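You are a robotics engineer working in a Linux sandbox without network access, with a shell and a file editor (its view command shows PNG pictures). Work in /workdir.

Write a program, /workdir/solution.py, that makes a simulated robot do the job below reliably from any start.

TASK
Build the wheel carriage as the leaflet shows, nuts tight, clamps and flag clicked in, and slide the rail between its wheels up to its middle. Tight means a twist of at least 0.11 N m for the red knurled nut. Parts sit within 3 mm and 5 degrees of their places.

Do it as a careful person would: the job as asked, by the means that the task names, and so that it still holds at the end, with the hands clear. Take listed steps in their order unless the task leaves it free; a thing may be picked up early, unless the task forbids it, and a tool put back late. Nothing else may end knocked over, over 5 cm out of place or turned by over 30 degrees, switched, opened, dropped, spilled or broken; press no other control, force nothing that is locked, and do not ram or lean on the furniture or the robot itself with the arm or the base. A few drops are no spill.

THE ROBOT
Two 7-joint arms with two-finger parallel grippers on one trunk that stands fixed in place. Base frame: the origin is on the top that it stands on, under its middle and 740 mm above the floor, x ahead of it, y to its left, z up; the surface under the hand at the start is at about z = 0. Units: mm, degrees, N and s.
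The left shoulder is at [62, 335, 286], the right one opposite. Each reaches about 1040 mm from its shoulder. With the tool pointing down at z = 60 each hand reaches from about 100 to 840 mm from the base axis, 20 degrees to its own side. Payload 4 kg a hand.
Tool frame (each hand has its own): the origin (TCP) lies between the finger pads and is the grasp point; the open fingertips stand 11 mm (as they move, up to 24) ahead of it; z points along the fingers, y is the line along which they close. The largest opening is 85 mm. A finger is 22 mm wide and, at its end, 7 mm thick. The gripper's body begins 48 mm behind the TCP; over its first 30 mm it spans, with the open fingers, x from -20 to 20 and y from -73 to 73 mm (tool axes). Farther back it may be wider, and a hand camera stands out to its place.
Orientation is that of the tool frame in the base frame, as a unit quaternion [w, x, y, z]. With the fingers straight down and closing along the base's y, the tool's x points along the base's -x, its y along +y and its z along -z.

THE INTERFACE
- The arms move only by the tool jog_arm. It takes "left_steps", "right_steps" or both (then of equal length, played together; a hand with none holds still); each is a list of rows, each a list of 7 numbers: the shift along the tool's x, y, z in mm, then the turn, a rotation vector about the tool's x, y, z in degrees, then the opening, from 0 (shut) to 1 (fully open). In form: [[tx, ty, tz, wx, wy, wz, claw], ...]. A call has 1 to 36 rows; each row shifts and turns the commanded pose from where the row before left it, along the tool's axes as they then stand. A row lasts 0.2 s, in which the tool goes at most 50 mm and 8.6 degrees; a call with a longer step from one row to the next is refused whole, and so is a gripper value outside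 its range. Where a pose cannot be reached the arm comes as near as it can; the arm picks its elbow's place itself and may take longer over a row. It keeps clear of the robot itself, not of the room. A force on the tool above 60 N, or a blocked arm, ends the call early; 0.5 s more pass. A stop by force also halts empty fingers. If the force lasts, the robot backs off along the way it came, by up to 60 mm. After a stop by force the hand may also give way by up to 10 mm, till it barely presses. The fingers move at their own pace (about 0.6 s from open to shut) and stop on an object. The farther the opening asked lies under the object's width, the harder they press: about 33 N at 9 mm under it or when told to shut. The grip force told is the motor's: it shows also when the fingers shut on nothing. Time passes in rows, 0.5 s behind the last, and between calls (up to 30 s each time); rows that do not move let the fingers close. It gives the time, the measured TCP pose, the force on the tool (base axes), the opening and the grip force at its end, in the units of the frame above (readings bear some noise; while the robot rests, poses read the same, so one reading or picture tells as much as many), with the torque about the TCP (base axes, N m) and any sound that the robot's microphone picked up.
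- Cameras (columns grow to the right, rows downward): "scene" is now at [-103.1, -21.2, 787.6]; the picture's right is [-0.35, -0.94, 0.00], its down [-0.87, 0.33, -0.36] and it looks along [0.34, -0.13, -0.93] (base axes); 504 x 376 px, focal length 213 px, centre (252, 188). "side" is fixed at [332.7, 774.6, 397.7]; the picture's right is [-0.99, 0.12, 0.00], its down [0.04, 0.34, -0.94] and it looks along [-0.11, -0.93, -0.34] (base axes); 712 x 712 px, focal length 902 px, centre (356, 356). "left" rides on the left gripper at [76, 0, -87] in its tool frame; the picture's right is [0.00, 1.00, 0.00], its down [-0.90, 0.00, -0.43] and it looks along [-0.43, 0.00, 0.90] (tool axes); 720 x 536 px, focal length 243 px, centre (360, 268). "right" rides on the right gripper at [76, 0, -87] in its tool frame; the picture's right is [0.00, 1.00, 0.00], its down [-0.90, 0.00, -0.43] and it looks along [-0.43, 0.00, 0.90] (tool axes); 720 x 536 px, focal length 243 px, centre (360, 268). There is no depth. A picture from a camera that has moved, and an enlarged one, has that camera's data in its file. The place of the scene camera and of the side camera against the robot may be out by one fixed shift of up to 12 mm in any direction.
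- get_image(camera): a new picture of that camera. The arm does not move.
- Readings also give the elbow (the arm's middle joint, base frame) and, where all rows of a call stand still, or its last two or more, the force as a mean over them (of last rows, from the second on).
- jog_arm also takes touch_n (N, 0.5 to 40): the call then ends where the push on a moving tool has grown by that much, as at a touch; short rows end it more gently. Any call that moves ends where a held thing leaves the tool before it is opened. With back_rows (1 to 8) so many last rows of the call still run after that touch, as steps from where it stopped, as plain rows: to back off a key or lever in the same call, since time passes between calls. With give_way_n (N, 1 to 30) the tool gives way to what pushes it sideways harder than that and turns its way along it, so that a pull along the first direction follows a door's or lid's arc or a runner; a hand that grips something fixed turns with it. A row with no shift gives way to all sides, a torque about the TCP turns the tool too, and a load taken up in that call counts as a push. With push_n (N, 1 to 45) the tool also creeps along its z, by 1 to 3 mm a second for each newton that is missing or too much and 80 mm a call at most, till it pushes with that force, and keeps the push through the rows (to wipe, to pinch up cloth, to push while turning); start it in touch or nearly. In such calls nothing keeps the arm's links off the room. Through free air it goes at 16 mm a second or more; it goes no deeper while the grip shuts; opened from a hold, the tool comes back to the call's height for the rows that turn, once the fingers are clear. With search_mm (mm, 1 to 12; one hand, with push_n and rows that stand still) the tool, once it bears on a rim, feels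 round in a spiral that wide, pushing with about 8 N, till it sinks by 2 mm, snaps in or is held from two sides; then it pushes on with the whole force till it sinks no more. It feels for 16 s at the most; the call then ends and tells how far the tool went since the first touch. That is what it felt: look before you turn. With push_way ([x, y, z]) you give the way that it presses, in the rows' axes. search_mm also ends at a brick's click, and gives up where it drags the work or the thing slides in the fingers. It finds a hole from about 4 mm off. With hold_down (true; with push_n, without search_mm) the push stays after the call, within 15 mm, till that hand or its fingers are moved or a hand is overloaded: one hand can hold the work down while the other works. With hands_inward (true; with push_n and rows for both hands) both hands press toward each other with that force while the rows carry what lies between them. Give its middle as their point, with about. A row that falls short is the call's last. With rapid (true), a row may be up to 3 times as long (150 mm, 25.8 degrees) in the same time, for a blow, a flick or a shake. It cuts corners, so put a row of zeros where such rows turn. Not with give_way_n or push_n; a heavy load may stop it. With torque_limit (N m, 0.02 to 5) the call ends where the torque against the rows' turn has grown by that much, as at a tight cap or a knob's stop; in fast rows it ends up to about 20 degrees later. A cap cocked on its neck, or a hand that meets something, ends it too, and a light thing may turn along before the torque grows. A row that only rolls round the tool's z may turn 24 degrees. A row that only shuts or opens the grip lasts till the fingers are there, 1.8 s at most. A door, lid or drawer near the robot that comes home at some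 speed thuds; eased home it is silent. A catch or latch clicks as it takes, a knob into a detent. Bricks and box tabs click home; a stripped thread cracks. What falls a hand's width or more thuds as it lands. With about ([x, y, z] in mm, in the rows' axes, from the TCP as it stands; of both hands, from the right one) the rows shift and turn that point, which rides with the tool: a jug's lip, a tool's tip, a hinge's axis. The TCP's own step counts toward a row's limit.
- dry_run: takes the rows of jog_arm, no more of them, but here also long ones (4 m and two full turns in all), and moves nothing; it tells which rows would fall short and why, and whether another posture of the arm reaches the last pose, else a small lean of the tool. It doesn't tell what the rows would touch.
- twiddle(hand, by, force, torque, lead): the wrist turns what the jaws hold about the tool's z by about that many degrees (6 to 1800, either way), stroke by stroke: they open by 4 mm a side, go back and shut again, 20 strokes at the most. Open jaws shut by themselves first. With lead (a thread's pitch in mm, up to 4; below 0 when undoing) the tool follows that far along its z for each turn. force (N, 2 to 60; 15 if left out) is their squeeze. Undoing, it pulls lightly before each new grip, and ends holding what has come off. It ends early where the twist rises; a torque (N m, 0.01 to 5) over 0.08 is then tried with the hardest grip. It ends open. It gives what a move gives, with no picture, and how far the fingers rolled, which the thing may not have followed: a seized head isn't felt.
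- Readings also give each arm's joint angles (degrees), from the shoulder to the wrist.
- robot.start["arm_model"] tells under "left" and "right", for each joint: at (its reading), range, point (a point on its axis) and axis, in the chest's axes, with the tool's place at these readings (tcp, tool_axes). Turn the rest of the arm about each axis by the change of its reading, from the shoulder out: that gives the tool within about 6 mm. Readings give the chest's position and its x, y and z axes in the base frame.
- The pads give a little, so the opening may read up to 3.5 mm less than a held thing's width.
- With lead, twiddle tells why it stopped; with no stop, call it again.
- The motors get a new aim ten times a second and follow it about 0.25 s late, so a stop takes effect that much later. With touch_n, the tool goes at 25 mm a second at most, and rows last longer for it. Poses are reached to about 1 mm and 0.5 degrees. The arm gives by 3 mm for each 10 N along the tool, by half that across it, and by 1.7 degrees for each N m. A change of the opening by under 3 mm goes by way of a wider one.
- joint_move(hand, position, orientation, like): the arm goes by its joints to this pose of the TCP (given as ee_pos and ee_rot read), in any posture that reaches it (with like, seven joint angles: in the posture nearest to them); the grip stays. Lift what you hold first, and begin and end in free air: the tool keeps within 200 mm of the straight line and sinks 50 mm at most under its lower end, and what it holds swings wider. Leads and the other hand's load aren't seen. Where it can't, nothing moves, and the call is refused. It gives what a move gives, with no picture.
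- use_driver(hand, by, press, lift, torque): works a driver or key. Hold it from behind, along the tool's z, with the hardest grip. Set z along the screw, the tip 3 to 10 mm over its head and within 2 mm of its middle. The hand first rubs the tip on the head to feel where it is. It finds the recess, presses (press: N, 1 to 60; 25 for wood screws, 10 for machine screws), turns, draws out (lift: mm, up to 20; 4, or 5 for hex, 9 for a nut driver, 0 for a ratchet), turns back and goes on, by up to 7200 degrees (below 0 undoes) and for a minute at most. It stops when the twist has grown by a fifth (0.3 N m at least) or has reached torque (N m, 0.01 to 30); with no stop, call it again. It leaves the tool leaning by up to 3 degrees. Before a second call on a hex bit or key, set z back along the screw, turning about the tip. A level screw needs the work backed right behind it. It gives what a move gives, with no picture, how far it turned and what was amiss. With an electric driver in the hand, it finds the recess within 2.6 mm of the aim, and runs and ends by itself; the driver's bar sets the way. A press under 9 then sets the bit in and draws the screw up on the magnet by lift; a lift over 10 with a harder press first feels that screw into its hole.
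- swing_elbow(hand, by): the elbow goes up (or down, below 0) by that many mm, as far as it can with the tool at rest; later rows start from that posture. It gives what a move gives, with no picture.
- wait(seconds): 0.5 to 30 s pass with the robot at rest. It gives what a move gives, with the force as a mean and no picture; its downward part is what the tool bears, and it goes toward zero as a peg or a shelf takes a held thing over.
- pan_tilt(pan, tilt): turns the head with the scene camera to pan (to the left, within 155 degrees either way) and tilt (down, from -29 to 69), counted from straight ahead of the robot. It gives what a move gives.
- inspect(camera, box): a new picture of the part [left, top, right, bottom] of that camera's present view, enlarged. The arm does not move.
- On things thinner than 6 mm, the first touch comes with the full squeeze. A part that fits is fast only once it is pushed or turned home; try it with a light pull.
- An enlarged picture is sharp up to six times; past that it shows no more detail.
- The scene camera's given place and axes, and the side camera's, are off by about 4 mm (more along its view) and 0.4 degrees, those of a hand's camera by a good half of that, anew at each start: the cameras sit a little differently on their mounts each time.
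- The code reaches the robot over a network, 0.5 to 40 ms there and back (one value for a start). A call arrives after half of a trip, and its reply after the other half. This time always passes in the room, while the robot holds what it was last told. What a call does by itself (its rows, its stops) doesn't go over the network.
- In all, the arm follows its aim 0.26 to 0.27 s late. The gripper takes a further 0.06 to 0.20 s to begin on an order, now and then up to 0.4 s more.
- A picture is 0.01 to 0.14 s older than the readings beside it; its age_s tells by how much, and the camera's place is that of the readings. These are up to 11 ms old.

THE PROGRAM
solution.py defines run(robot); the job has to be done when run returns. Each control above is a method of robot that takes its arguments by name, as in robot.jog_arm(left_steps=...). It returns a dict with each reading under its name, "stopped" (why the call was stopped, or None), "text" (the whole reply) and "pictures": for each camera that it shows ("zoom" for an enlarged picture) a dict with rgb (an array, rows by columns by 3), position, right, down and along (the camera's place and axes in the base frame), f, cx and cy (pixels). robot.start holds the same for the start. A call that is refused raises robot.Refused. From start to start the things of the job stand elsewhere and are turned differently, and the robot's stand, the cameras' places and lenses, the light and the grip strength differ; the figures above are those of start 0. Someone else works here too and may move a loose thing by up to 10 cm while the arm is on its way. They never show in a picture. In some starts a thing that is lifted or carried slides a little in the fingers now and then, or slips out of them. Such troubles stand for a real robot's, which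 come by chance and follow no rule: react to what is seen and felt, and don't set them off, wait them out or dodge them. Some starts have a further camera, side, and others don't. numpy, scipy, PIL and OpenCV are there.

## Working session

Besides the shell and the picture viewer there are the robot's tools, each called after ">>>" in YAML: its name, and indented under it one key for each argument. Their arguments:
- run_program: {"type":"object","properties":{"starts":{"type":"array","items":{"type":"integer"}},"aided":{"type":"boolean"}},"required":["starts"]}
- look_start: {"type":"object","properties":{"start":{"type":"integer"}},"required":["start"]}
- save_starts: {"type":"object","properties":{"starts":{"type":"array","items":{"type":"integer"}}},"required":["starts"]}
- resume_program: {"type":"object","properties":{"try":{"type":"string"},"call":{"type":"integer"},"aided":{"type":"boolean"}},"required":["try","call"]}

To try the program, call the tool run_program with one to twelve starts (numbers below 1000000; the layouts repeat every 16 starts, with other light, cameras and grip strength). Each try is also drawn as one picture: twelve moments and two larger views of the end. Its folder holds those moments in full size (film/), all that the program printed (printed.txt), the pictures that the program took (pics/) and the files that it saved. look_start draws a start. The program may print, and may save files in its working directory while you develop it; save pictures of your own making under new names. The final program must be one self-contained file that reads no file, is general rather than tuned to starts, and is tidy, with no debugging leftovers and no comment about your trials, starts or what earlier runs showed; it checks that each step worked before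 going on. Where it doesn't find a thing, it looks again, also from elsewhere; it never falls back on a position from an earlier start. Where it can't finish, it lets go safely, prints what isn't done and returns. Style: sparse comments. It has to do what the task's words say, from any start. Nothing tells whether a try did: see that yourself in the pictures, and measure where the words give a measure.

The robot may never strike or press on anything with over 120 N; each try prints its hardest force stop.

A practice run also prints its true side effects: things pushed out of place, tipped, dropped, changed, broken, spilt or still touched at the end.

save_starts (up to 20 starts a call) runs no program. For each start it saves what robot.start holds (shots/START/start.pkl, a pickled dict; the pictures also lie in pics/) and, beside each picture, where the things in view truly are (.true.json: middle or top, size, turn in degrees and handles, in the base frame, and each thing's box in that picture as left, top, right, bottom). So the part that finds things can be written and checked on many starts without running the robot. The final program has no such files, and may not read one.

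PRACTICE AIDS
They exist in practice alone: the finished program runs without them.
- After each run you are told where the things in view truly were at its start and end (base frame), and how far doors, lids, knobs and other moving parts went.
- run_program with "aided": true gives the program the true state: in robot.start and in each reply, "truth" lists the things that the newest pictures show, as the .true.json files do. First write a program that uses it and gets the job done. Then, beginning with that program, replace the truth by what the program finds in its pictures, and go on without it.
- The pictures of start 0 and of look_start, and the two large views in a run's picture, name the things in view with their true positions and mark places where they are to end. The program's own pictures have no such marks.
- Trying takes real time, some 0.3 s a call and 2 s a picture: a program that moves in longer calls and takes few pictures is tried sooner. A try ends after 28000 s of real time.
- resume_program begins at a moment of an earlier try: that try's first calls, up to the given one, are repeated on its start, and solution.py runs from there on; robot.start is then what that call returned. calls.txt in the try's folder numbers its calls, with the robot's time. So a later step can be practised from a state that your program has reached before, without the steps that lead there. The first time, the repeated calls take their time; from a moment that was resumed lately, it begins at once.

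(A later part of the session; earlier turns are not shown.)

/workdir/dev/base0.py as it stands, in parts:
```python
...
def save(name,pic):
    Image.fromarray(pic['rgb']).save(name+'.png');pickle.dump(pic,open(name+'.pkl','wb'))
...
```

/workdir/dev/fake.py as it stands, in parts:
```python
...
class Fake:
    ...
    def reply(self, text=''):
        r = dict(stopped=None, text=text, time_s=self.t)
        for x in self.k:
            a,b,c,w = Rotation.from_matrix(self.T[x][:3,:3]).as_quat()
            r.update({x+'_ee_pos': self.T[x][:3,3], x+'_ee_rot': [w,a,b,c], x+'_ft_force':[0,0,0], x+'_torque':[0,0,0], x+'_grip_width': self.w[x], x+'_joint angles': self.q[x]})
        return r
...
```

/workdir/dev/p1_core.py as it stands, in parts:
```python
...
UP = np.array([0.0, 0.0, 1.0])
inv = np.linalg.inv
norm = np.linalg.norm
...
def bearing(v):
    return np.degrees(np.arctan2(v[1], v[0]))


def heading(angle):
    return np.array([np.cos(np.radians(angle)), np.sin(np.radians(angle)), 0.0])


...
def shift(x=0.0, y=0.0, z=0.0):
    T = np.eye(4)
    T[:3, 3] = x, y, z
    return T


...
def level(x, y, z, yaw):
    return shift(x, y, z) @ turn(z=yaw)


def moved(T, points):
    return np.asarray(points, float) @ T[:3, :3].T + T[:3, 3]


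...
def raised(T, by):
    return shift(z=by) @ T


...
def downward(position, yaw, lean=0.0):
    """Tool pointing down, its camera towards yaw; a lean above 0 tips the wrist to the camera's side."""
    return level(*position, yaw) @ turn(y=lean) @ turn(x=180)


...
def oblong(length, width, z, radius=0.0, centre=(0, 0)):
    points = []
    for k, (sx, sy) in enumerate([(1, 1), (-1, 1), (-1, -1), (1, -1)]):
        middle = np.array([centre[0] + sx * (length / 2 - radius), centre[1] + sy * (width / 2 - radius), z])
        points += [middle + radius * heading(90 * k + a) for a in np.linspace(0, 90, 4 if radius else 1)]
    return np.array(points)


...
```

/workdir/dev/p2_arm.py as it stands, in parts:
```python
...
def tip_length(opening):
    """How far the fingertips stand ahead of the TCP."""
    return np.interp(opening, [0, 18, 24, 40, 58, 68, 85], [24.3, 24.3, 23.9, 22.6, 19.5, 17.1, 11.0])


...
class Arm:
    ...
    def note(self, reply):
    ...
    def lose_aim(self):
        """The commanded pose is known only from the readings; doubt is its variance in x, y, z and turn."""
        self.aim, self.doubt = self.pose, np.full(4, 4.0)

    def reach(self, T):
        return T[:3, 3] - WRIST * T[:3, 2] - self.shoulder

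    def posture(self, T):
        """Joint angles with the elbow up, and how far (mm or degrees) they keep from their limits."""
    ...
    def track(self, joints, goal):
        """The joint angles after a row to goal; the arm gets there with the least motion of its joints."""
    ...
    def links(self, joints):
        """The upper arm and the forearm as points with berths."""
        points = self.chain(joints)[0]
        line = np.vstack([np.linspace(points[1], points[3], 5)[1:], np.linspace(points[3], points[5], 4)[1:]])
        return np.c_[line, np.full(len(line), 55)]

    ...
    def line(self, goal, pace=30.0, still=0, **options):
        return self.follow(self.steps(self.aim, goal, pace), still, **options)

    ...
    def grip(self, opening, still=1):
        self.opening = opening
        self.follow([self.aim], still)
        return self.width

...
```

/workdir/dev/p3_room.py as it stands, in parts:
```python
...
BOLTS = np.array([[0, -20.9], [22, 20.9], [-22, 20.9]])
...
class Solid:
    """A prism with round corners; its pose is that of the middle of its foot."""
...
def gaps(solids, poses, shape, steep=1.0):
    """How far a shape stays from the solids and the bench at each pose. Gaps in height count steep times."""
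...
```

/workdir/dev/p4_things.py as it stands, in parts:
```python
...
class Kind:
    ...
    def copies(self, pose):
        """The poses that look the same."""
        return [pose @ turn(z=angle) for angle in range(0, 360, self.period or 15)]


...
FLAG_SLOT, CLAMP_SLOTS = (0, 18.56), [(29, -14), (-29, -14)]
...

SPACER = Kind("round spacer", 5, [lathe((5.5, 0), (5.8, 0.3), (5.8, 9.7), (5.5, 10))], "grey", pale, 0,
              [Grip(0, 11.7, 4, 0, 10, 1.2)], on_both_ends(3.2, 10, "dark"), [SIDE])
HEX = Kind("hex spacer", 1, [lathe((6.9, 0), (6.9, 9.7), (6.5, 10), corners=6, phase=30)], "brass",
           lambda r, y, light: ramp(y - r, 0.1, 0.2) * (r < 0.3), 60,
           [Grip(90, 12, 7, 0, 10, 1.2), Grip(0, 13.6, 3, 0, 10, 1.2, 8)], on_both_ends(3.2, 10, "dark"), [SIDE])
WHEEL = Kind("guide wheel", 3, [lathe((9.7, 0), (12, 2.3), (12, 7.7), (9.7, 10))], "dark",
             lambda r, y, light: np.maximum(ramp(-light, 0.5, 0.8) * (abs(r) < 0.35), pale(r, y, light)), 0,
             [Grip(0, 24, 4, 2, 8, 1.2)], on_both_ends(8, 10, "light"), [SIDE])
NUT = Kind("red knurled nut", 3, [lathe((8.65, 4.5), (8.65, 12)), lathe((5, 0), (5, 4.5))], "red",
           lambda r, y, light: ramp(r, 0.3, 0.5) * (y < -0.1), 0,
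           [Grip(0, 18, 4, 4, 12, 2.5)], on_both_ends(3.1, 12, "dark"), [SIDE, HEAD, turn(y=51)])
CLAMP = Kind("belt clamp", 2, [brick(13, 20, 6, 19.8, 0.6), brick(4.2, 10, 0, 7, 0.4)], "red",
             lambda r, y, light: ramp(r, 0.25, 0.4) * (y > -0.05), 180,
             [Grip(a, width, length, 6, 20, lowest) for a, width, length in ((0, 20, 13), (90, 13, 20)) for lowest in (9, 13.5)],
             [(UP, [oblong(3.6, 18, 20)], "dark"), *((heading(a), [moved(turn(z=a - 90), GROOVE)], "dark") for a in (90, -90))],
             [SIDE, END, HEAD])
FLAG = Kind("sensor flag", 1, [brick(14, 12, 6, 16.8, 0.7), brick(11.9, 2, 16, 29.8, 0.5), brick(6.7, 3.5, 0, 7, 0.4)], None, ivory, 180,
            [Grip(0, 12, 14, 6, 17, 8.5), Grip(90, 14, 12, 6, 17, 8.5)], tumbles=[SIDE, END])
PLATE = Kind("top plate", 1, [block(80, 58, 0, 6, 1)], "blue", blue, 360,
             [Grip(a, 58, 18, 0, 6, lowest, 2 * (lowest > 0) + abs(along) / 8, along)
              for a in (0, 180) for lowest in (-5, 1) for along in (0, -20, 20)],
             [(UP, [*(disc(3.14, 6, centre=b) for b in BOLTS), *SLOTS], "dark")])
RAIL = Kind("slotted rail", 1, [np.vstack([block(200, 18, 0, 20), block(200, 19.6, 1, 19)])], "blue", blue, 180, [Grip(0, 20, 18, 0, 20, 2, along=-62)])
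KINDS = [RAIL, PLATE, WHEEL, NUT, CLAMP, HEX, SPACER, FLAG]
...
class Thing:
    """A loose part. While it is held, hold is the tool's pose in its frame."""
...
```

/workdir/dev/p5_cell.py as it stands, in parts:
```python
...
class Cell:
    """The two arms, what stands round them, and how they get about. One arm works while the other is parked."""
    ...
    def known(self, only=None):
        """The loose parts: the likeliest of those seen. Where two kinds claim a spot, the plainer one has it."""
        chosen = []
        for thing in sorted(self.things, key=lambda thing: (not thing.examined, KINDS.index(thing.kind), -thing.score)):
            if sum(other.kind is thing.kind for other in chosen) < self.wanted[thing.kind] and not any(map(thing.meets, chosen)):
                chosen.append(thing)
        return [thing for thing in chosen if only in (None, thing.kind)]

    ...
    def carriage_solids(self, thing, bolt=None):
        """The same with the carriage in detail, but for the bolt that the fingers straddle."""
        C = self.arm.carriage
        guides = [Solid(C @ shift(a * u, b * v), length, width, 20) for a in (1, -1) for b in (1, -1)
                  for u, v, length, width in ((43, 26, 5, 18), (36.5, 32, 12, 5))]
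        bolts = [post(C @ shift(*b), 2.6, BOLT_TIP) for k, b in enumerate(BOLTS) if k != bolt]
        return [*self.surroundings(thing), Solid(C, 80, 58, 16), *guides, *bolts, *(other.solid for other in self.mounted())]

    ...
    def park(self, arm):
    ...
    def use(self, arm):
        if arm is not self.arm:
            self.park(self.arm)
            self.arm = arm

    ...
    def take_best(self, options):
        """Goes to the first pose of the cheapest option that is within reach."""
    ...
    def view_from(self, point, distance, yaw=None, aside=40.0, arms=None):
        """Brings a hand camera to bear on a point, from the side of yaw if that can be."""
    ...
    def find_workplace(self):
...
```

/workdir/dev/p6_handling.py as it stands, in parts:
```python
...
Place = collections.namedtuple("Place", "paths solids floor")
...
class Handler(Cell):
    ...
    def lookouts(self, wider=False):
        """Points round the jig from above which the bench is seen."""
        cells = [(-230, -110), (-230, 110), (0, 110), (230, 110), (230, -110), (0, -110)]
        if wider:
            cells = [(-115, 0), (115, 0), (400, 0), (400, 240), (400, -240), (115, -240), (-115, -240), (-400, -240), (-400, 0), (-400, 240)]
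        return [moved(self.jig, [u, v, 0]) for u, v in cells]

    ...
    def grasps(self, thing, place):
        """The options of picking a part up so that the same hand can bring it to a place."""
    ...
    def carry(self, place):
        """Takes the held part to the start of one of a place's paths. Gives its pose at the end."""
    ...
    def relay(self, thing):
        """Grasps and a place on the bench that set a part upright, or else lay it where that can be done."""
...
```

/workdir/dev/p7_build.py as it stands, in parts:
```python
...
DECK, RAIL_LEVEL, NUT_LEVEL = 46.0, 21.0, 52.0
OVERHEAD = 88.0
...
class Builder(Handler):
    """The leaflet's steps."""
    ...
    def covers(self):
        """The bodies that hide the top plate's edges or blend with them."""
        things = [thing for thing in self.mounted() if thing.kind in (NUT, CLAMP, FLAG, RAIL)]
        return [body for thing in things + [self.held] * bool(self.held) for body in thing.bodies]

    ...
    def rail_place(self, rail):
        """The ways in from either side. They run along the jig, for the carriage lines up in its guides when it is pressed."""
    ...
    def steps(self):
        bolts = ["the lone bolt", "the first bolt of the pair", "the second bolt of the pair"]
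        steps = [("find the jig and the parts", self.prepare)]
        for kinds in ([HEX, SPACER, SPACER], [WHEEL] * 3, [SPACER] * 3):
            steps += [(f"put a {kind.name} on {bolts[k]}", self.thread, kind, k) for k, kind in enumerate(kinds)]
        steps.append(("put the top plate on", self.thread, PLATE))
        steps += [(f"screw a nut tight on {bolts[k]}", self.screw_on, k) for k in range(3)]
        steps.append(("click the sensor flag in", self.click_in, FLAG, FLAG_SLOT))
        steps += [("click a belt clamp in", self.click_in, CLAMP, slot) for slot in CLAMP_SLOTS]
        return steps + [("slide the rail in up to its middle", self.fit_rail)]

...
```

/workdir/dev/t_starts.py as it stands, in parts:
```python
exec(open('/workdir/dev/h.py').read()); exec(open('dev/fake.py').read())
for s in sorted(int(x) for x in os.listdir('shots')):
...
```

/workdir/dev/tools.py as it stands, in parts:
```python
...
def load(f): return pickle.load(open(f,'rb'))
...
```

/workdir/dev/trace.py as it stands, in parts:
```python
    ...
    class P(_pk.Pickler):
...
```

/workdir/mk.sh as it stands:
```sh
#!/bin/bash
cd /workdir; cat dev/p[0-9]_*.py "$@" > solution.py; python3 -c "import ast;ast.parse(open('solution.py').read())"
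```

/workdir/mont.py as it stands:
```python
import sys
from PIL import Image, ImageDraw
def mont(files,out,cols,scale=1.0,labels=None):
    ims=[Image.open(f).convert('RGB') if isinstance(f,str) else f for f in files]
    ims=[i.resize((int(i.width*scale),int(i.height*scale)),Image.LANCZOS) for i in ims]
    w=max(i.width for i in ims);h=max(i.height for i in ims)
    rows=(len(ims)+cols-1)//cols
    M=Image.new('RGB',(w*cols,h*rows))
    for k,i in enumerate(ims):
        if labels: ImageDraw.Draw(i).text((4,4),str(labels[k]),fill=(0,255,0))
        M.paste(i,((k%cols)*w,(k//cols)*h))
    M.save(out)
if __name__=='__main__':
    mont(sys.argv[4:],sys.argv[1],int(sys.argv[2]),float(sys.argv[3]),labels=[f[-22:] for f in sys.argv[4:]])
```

```bash
cd /workdir && cat > dev/t_lay.py <<'E'
exec(open('/workdir/dev/h.py').read()); exec(open('dev/fake.py').read())
import json, matplotlib; matplotlib.use('Agg'); import matplotlib.pyplot as plt
fig,ax=plt.subplots(figsize=(14,10))
col={'round spacer':'grey','guide wheel':'k','hex spacer':'gold','top plate':'b','slotted rail':'c','red knurled nut':'r','belt clamp':'orange','sensor flag':'m'}
for s in range(16):
    r=Fake(s); c=Cell(r); c.find_workplace(); J=c.jig; J=level(*J[:2,3],0,round(bearing(J[:2,0])/45)*45)
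    T=json.load(open(f'shots/{s}/pics/000_scene.true.json')); T=T['things'] if isinstance(T,dict) else T
    for t in T:
        if t['name'] in col:
            p=moved(inv(J),t['middle']); ax.plot(*p[:2],'o',color=col[t['name']],ms=4)
    b=inv(J)[:3,3]; ax.text(*b[:2],f"{s}:{bearing(J[:2,0]):.0f}")
ax.set_aspect(1); ax.grid(); fig.savefig('v/a.png',dpi=80)
E
python3 dev/t_lay.py
```

```text
Traceback (most recent call last):
  File "/workdir/dev/t_lay.py", line 2, in <module>
    import json, matplotlib; matplotlib.use('Agg'); import matplotlib.pyplot as plt
    ^^^^^^^^^^^^^^^^^^^^^^^
ModuleNotFoundError: No module named 'matplotlib'
```

View /workdir/v/a.png

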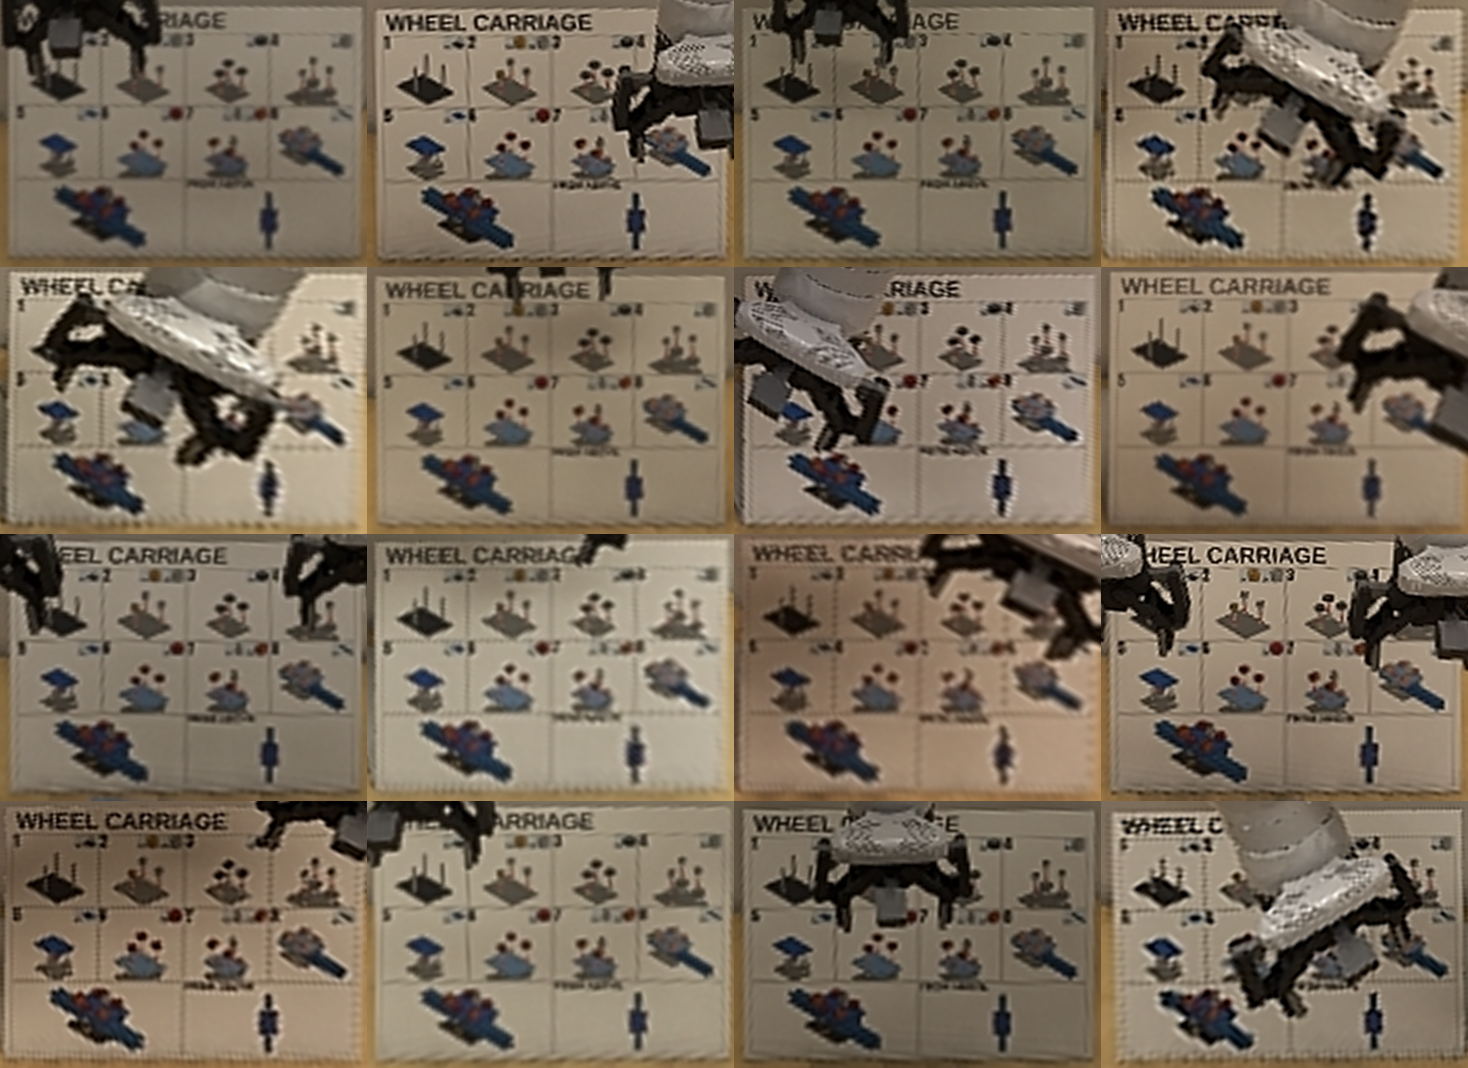

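```bash
cd /workdir && cat > dev/t_lay.py <<'E'
exec(open('/workdir/dev/h.py').read()); exec(open('dev/fake.py').read())
import json
im=Image.new('RGB',(1100,750),'white'); D=ImageDraw.Draw(im); P=lambda p:(550+p[0]*1.2,280-p[1]*1.2)
for k in range(-400,401,100): D.line([P((k,250)),P((k,-400))],'#eee'); D.line([P((-450,k)),P((450,k))],'#eee')
col={'round spacer':'grey','guide wheel':'black','hex spacer':'gold','top plate':'blue','slotted rail':'cyan','red knurled nut':'red','belt clamp':'orange','sensor flag':'magenta'}
L={}
for s in range(16):
    r=Fake(s); c=Cell(r); c.find_workplace(); J=c.jig; J=level(*J[:2,3],0,round(bearing(J[:2,0])/45)*45)
    T=json.load(open(f'shots/{s}/pics/000_scene.true.json')); T=T['things'] if isinstance(T,dict) else T
    if s==0: print(T[0])
    for t in T:
        if t['name'] in col:
            x,y=P(moved(inv(J),t['middle'])); D.ellipse([x-3,y-3,x+3,y+3],col[t['name']])
    b=inv(J)[:3,3]; D.text(P(b),f"{s}:{bearing(J[:2,0]):.0f}",'green')
D.polygon([P(p) for p in oblong(124,100,0)],outline='black'); im.save('v/a.png')
E
python3 dev/t_lay.py
```

```text
{'name': 'round spacer', 'centre': [105.0, -145.0, 5.0], 'size': [12.0, 12.0, 10.0], 'yaw': -13.0, 'tilt': 0, 'foot_top_z': [0.0, 10.0]}Traceback (most recent call last):
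  File "/workdir/dev/t_lay.py", line 13, in <module>
    x,y=P(moved(inv(J),t['middle'])); D.ellipse([x-3,y-3,x+3,y+3],col[t['name']])
                       ~^^^^^^^^^^
KeyError: 'middle'
```

View /workdir/v/a.png

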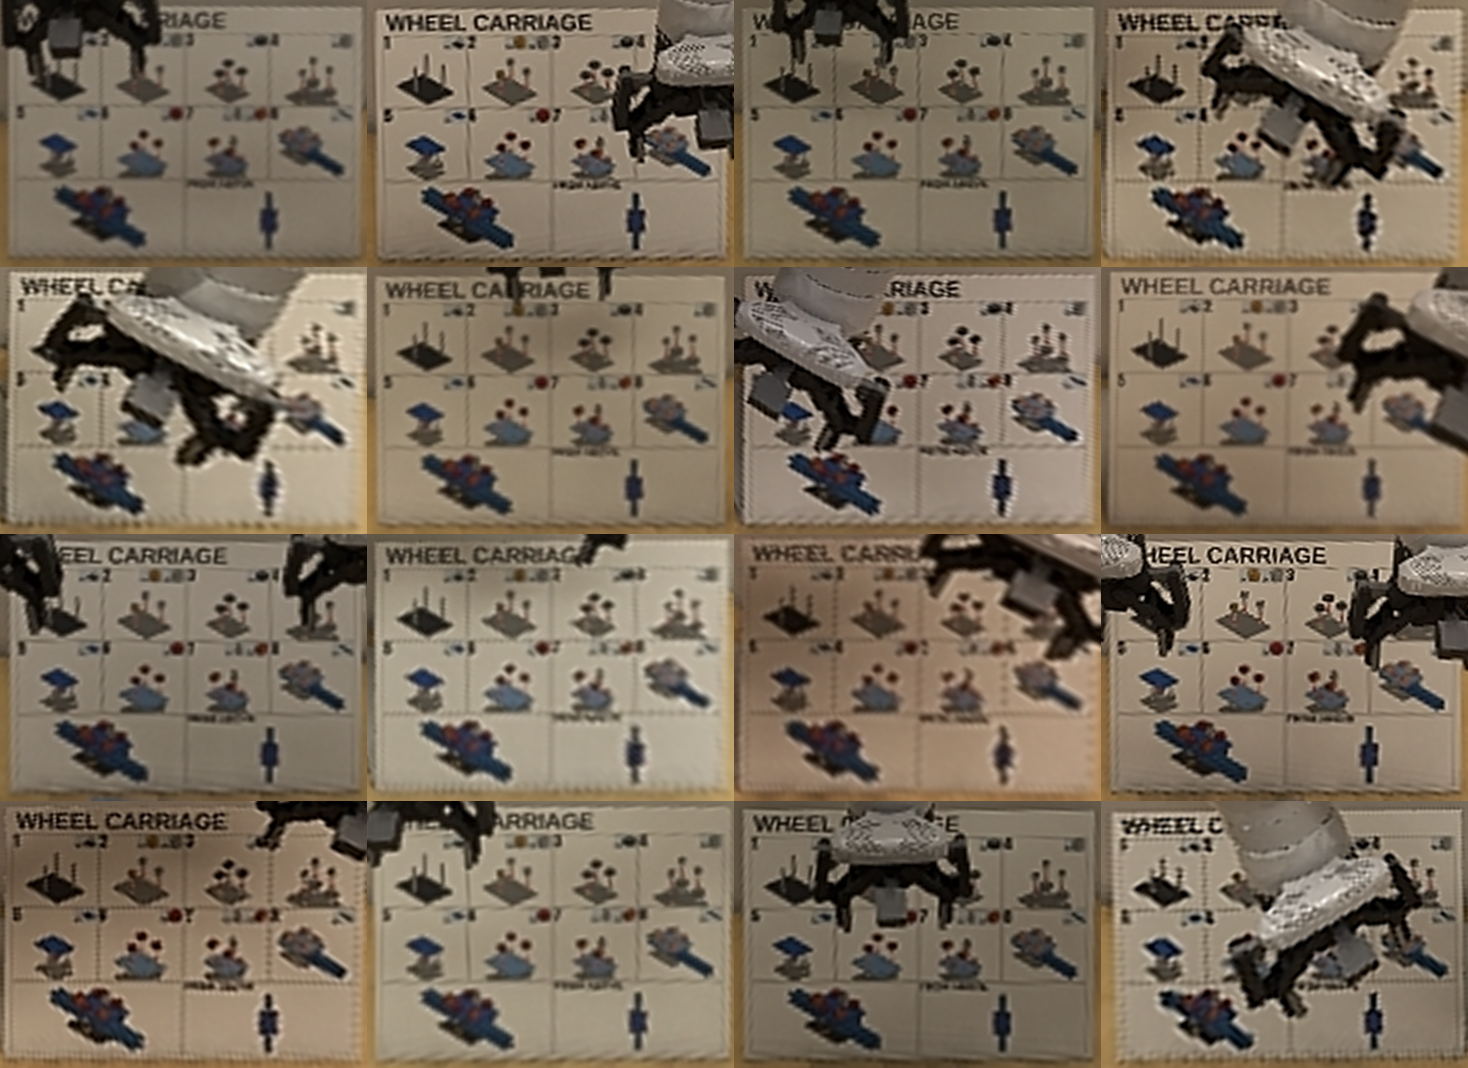

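```bash
cd /workdir && sed -i "s/t\['middle'\]/t['centre']/" dev/t_lay.py && python3 dev/t_lay.py && echo ok
```

```text
{'name': 'round spacer', 'centre': [105.0, -145.0, 5.0], 'size': [12.0, 12.0, 10.0], 'yaw': -13.0, 'tilt': 0, 'foot_top_z': [0.0, 10.0]}
ok
```

View /workdir/v/a.png

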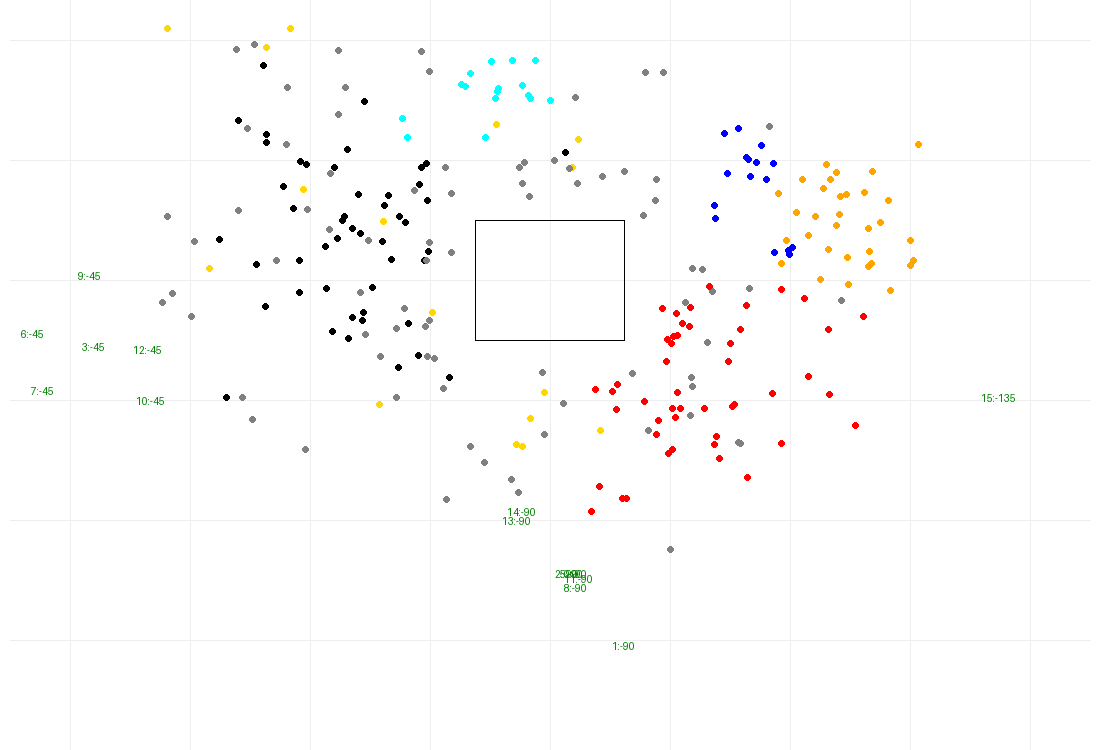

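```bash
cd /workdir && cat > dev/t_cross.py <<'E'
exec(open('/workdir/dev/h.py').read()); exec(open('dev/fake.py').read())
import json, time, random
byname={k.name:k for k in KINDS}
def layout(s):
    r=Fake(s); c=Cell(r); c.find_workplace(); J=level(*c.jig[:2,3],0,round(bearing(c.jig[:2,0])/45)*45); parts=[]
    for cam in ('scene','left','right','side'):
        f=f'shots/{s}/pics/000_{cam}.true.json'
        if not os.path.exists(f): continue
        T=json.load(open(f)); T=T['things'] if isinstance(T,dict) else T
        for t in T:
            if t['name'] in byname:
                k=byname[t['name']]; P=inv(J)@level(*t['centre'],t['yaw'])@shift(*-k.middle)
                if not any(k is k2 and norm(P[:3,3]-P2[:3,3])<3 for k2,P2 in parts): parts.append((k,P))
    plate=[P for k,P in parts if k is PLATE][0]
    parts=[p for p in parts if p[0] not in (CLAMP,FLAG)]+[(k,plate@shift(u,v,5.5-15)) for k,u,v in ((CLAMP,65,-16),(CLAMP,100,-16),(FLAG,82,20))]
    return J,parts,[(inv(J)@inv(f.inverse)) for f in c.furniture]
LS=[layout(s) for s in range(16)]
def trial(li,J):
    r=Fake(3); c=Builder(r); _,parts,fu=LS[li]; c.jig=J
    c.furniture=[Solid(J@fu[0],440,200,325,0,4),Solid(J@fu[1],4000,200,1500,0,10)]
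    c.things=[Thing(k,J@P,2) for k,P in parts]
    c.things=[t for t in c.things if t.kind.large or gaps(c.trunk,[t.pose],np.array([[0,0,10,0.]]),9)[0]>20]
    if gaps(c.trunk,[t.pose for t in c.things if t.kind is PLATE],np.c_[oblong(160,70,10,centre=(36,0)),np.zeros(4)],9).min()<20: return None
    for t in c.things: t.examined=True
    P=[t.pose for t in c.things if t.kind is PLATE][0]; c.fixtures=[Solid(P@shift(36,0,-15),160,70,5.5),Solid(raised(P,-15),60,40,15)]
    for a in c.arms:
        a.carriage=J; T=downward([*(a.shoulder+230*heading(0))[:2],400],0); r.T[a.side]=T; r.q[a.side]=a.track(a.posture(T)[0],T); a.note(r.reply()); a.lose_aim()
    out=[]
    try:
        for a in c.arms: c.park(a)
        for a in c.arms:
            outward=bearing(J[:3,3]-a.shoulder)
            n=sum(c.view_from(J[:3,3]+20*UP,d,outward+a.sign*-y,s,[a]) for y,d,s in ((110,135,60),(35,110,15),(-35,135,60),(-110,110,15)))
            if n<3: a.carriage=None; out.append('nocal '+a.side)
        n=sum(c.view_from(p,230) for p in c.lookouts())
        if n<6: out.append(f'lookouts {n}')
        seq=[(k,b) for ks in ([HEX,SPACER,SPACER],[WHEEL]*3,[SPACER]*3) for b,k in enumerate(ks)]+[(PLATE,None),(NUT,0),(NUT,1),(NUT,2),(FLAG,FLAG_SLOT),(CLAMP,CLAMP_SLOTS[0]),(CLAMP,CLAMP_SLOTS[1]),(RAIL,None)]
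        for k,b in seq:
            bolt=b if isinstance(b,int) else None
            seat=shift(*b,DECK) if isinstance(b,tuple) else shift(*(BOLTS[b] if b is not None else (0,0)),c.tops[b or 0])
            ts=c.known(k)
            if ts:
                t=min(ts,key=lambda t:norm(t.middle-J[:3,3])); c.arm.opening=36
                if not c.view_from(t.middle,130 if k.large else 90,None,0): out.append(f'noview {k.name} {t.middle}')
                place=c.rail_place(t) if k is RAIL else Place([[raised(T,OVERHEAD-seat[2,3]),T] for T in k.copies(J@seat)],c.carriage_solids(t,bolt),None)
                o=c.grasps(t,place)
                if not o: o,place=c.relay(t); out.append(f'relay {k.name}')
                best=c.take_best(o); c.things.remove(t)
                if best is None: out.append(f'NOGRASP {k.name} {t.middle}')
                else:
                    t.hold=best.hold; c.held,c.span,c.grasped=t,best.grip.width,0; c.arm.opening=0
                    try: c.carry(place)
                    except Trouble as e: out.append(f'NOCARRY {k.name}')
                    c.held=None
            if k is RAIL:
                for side in (90,-90):
                    if not c.view_from(moved(J,[0,0,40]),150,bearing(J[:2,0])+side,0,[c.arm]): out.append('NOSEE')
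                break
            c.built.append(Thing(k,seat)); c.wanted[k]-=1
            if k is NUT:
                grasp=downward([0,0,3.5+tip_length(18)],0)
                ways=c.ways([[raised(T,40),T] for T in NUT.copies(J@raised(seat,5))],grasp,27,c.carriage_solids(None,bolt),2.5)
                far=max((norm(w.arm.reach(w.poses[-1])) for w in ways),default=0)
                if far<280: out.append(f'CRAMP {far:.0f}')
            if not isinstance(b,tuple):
                for j in range(3) if b is None else [b]: c.tops[j]+=k.size[2]
        c.park(c.arm)
    except Trouble as e: out.append('TROUBLE '+str(e))
    return out, round(min(gaps(c.furniture,[shift()],r.k[x].links(q))[0] for x,q in r.trail))
rng=random.Random(int(sys.argv[1]))
for n in range(int(sys.argv[2])):
    li,si=rng.randrange(16),rng.randrange(16); B=inv(LS[si][0]); yaw=bearing(B[:2,0]); mir=rng.random()<.5
    B=level(-B[0,3],B[1,3],0,180-yaw) if mir else B
    B=shift(rng.uniform(-25,25),rng.uniform(-25,25))@B; t0=time.time()
    print(li,si,'M' if mir else '-',inv(B)[:2,3].round(),trial(li,inv(B)),round(time.time()-t0),flush=True)
E
timeout 200 python3 dev/t_cross.py 0 3; nohup python3 dev/t_cross.py 1 100 > /tmp/cross.txt 2>&1 &
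./mk.sh dev/log.py dev/trace.py
```

```text
12 13 M [197.  63.] ([], 40) 11
9 15 M [ 316. -164.] ([], 40) 10
4 9 M [247. 280.] ([], -44) 14
```

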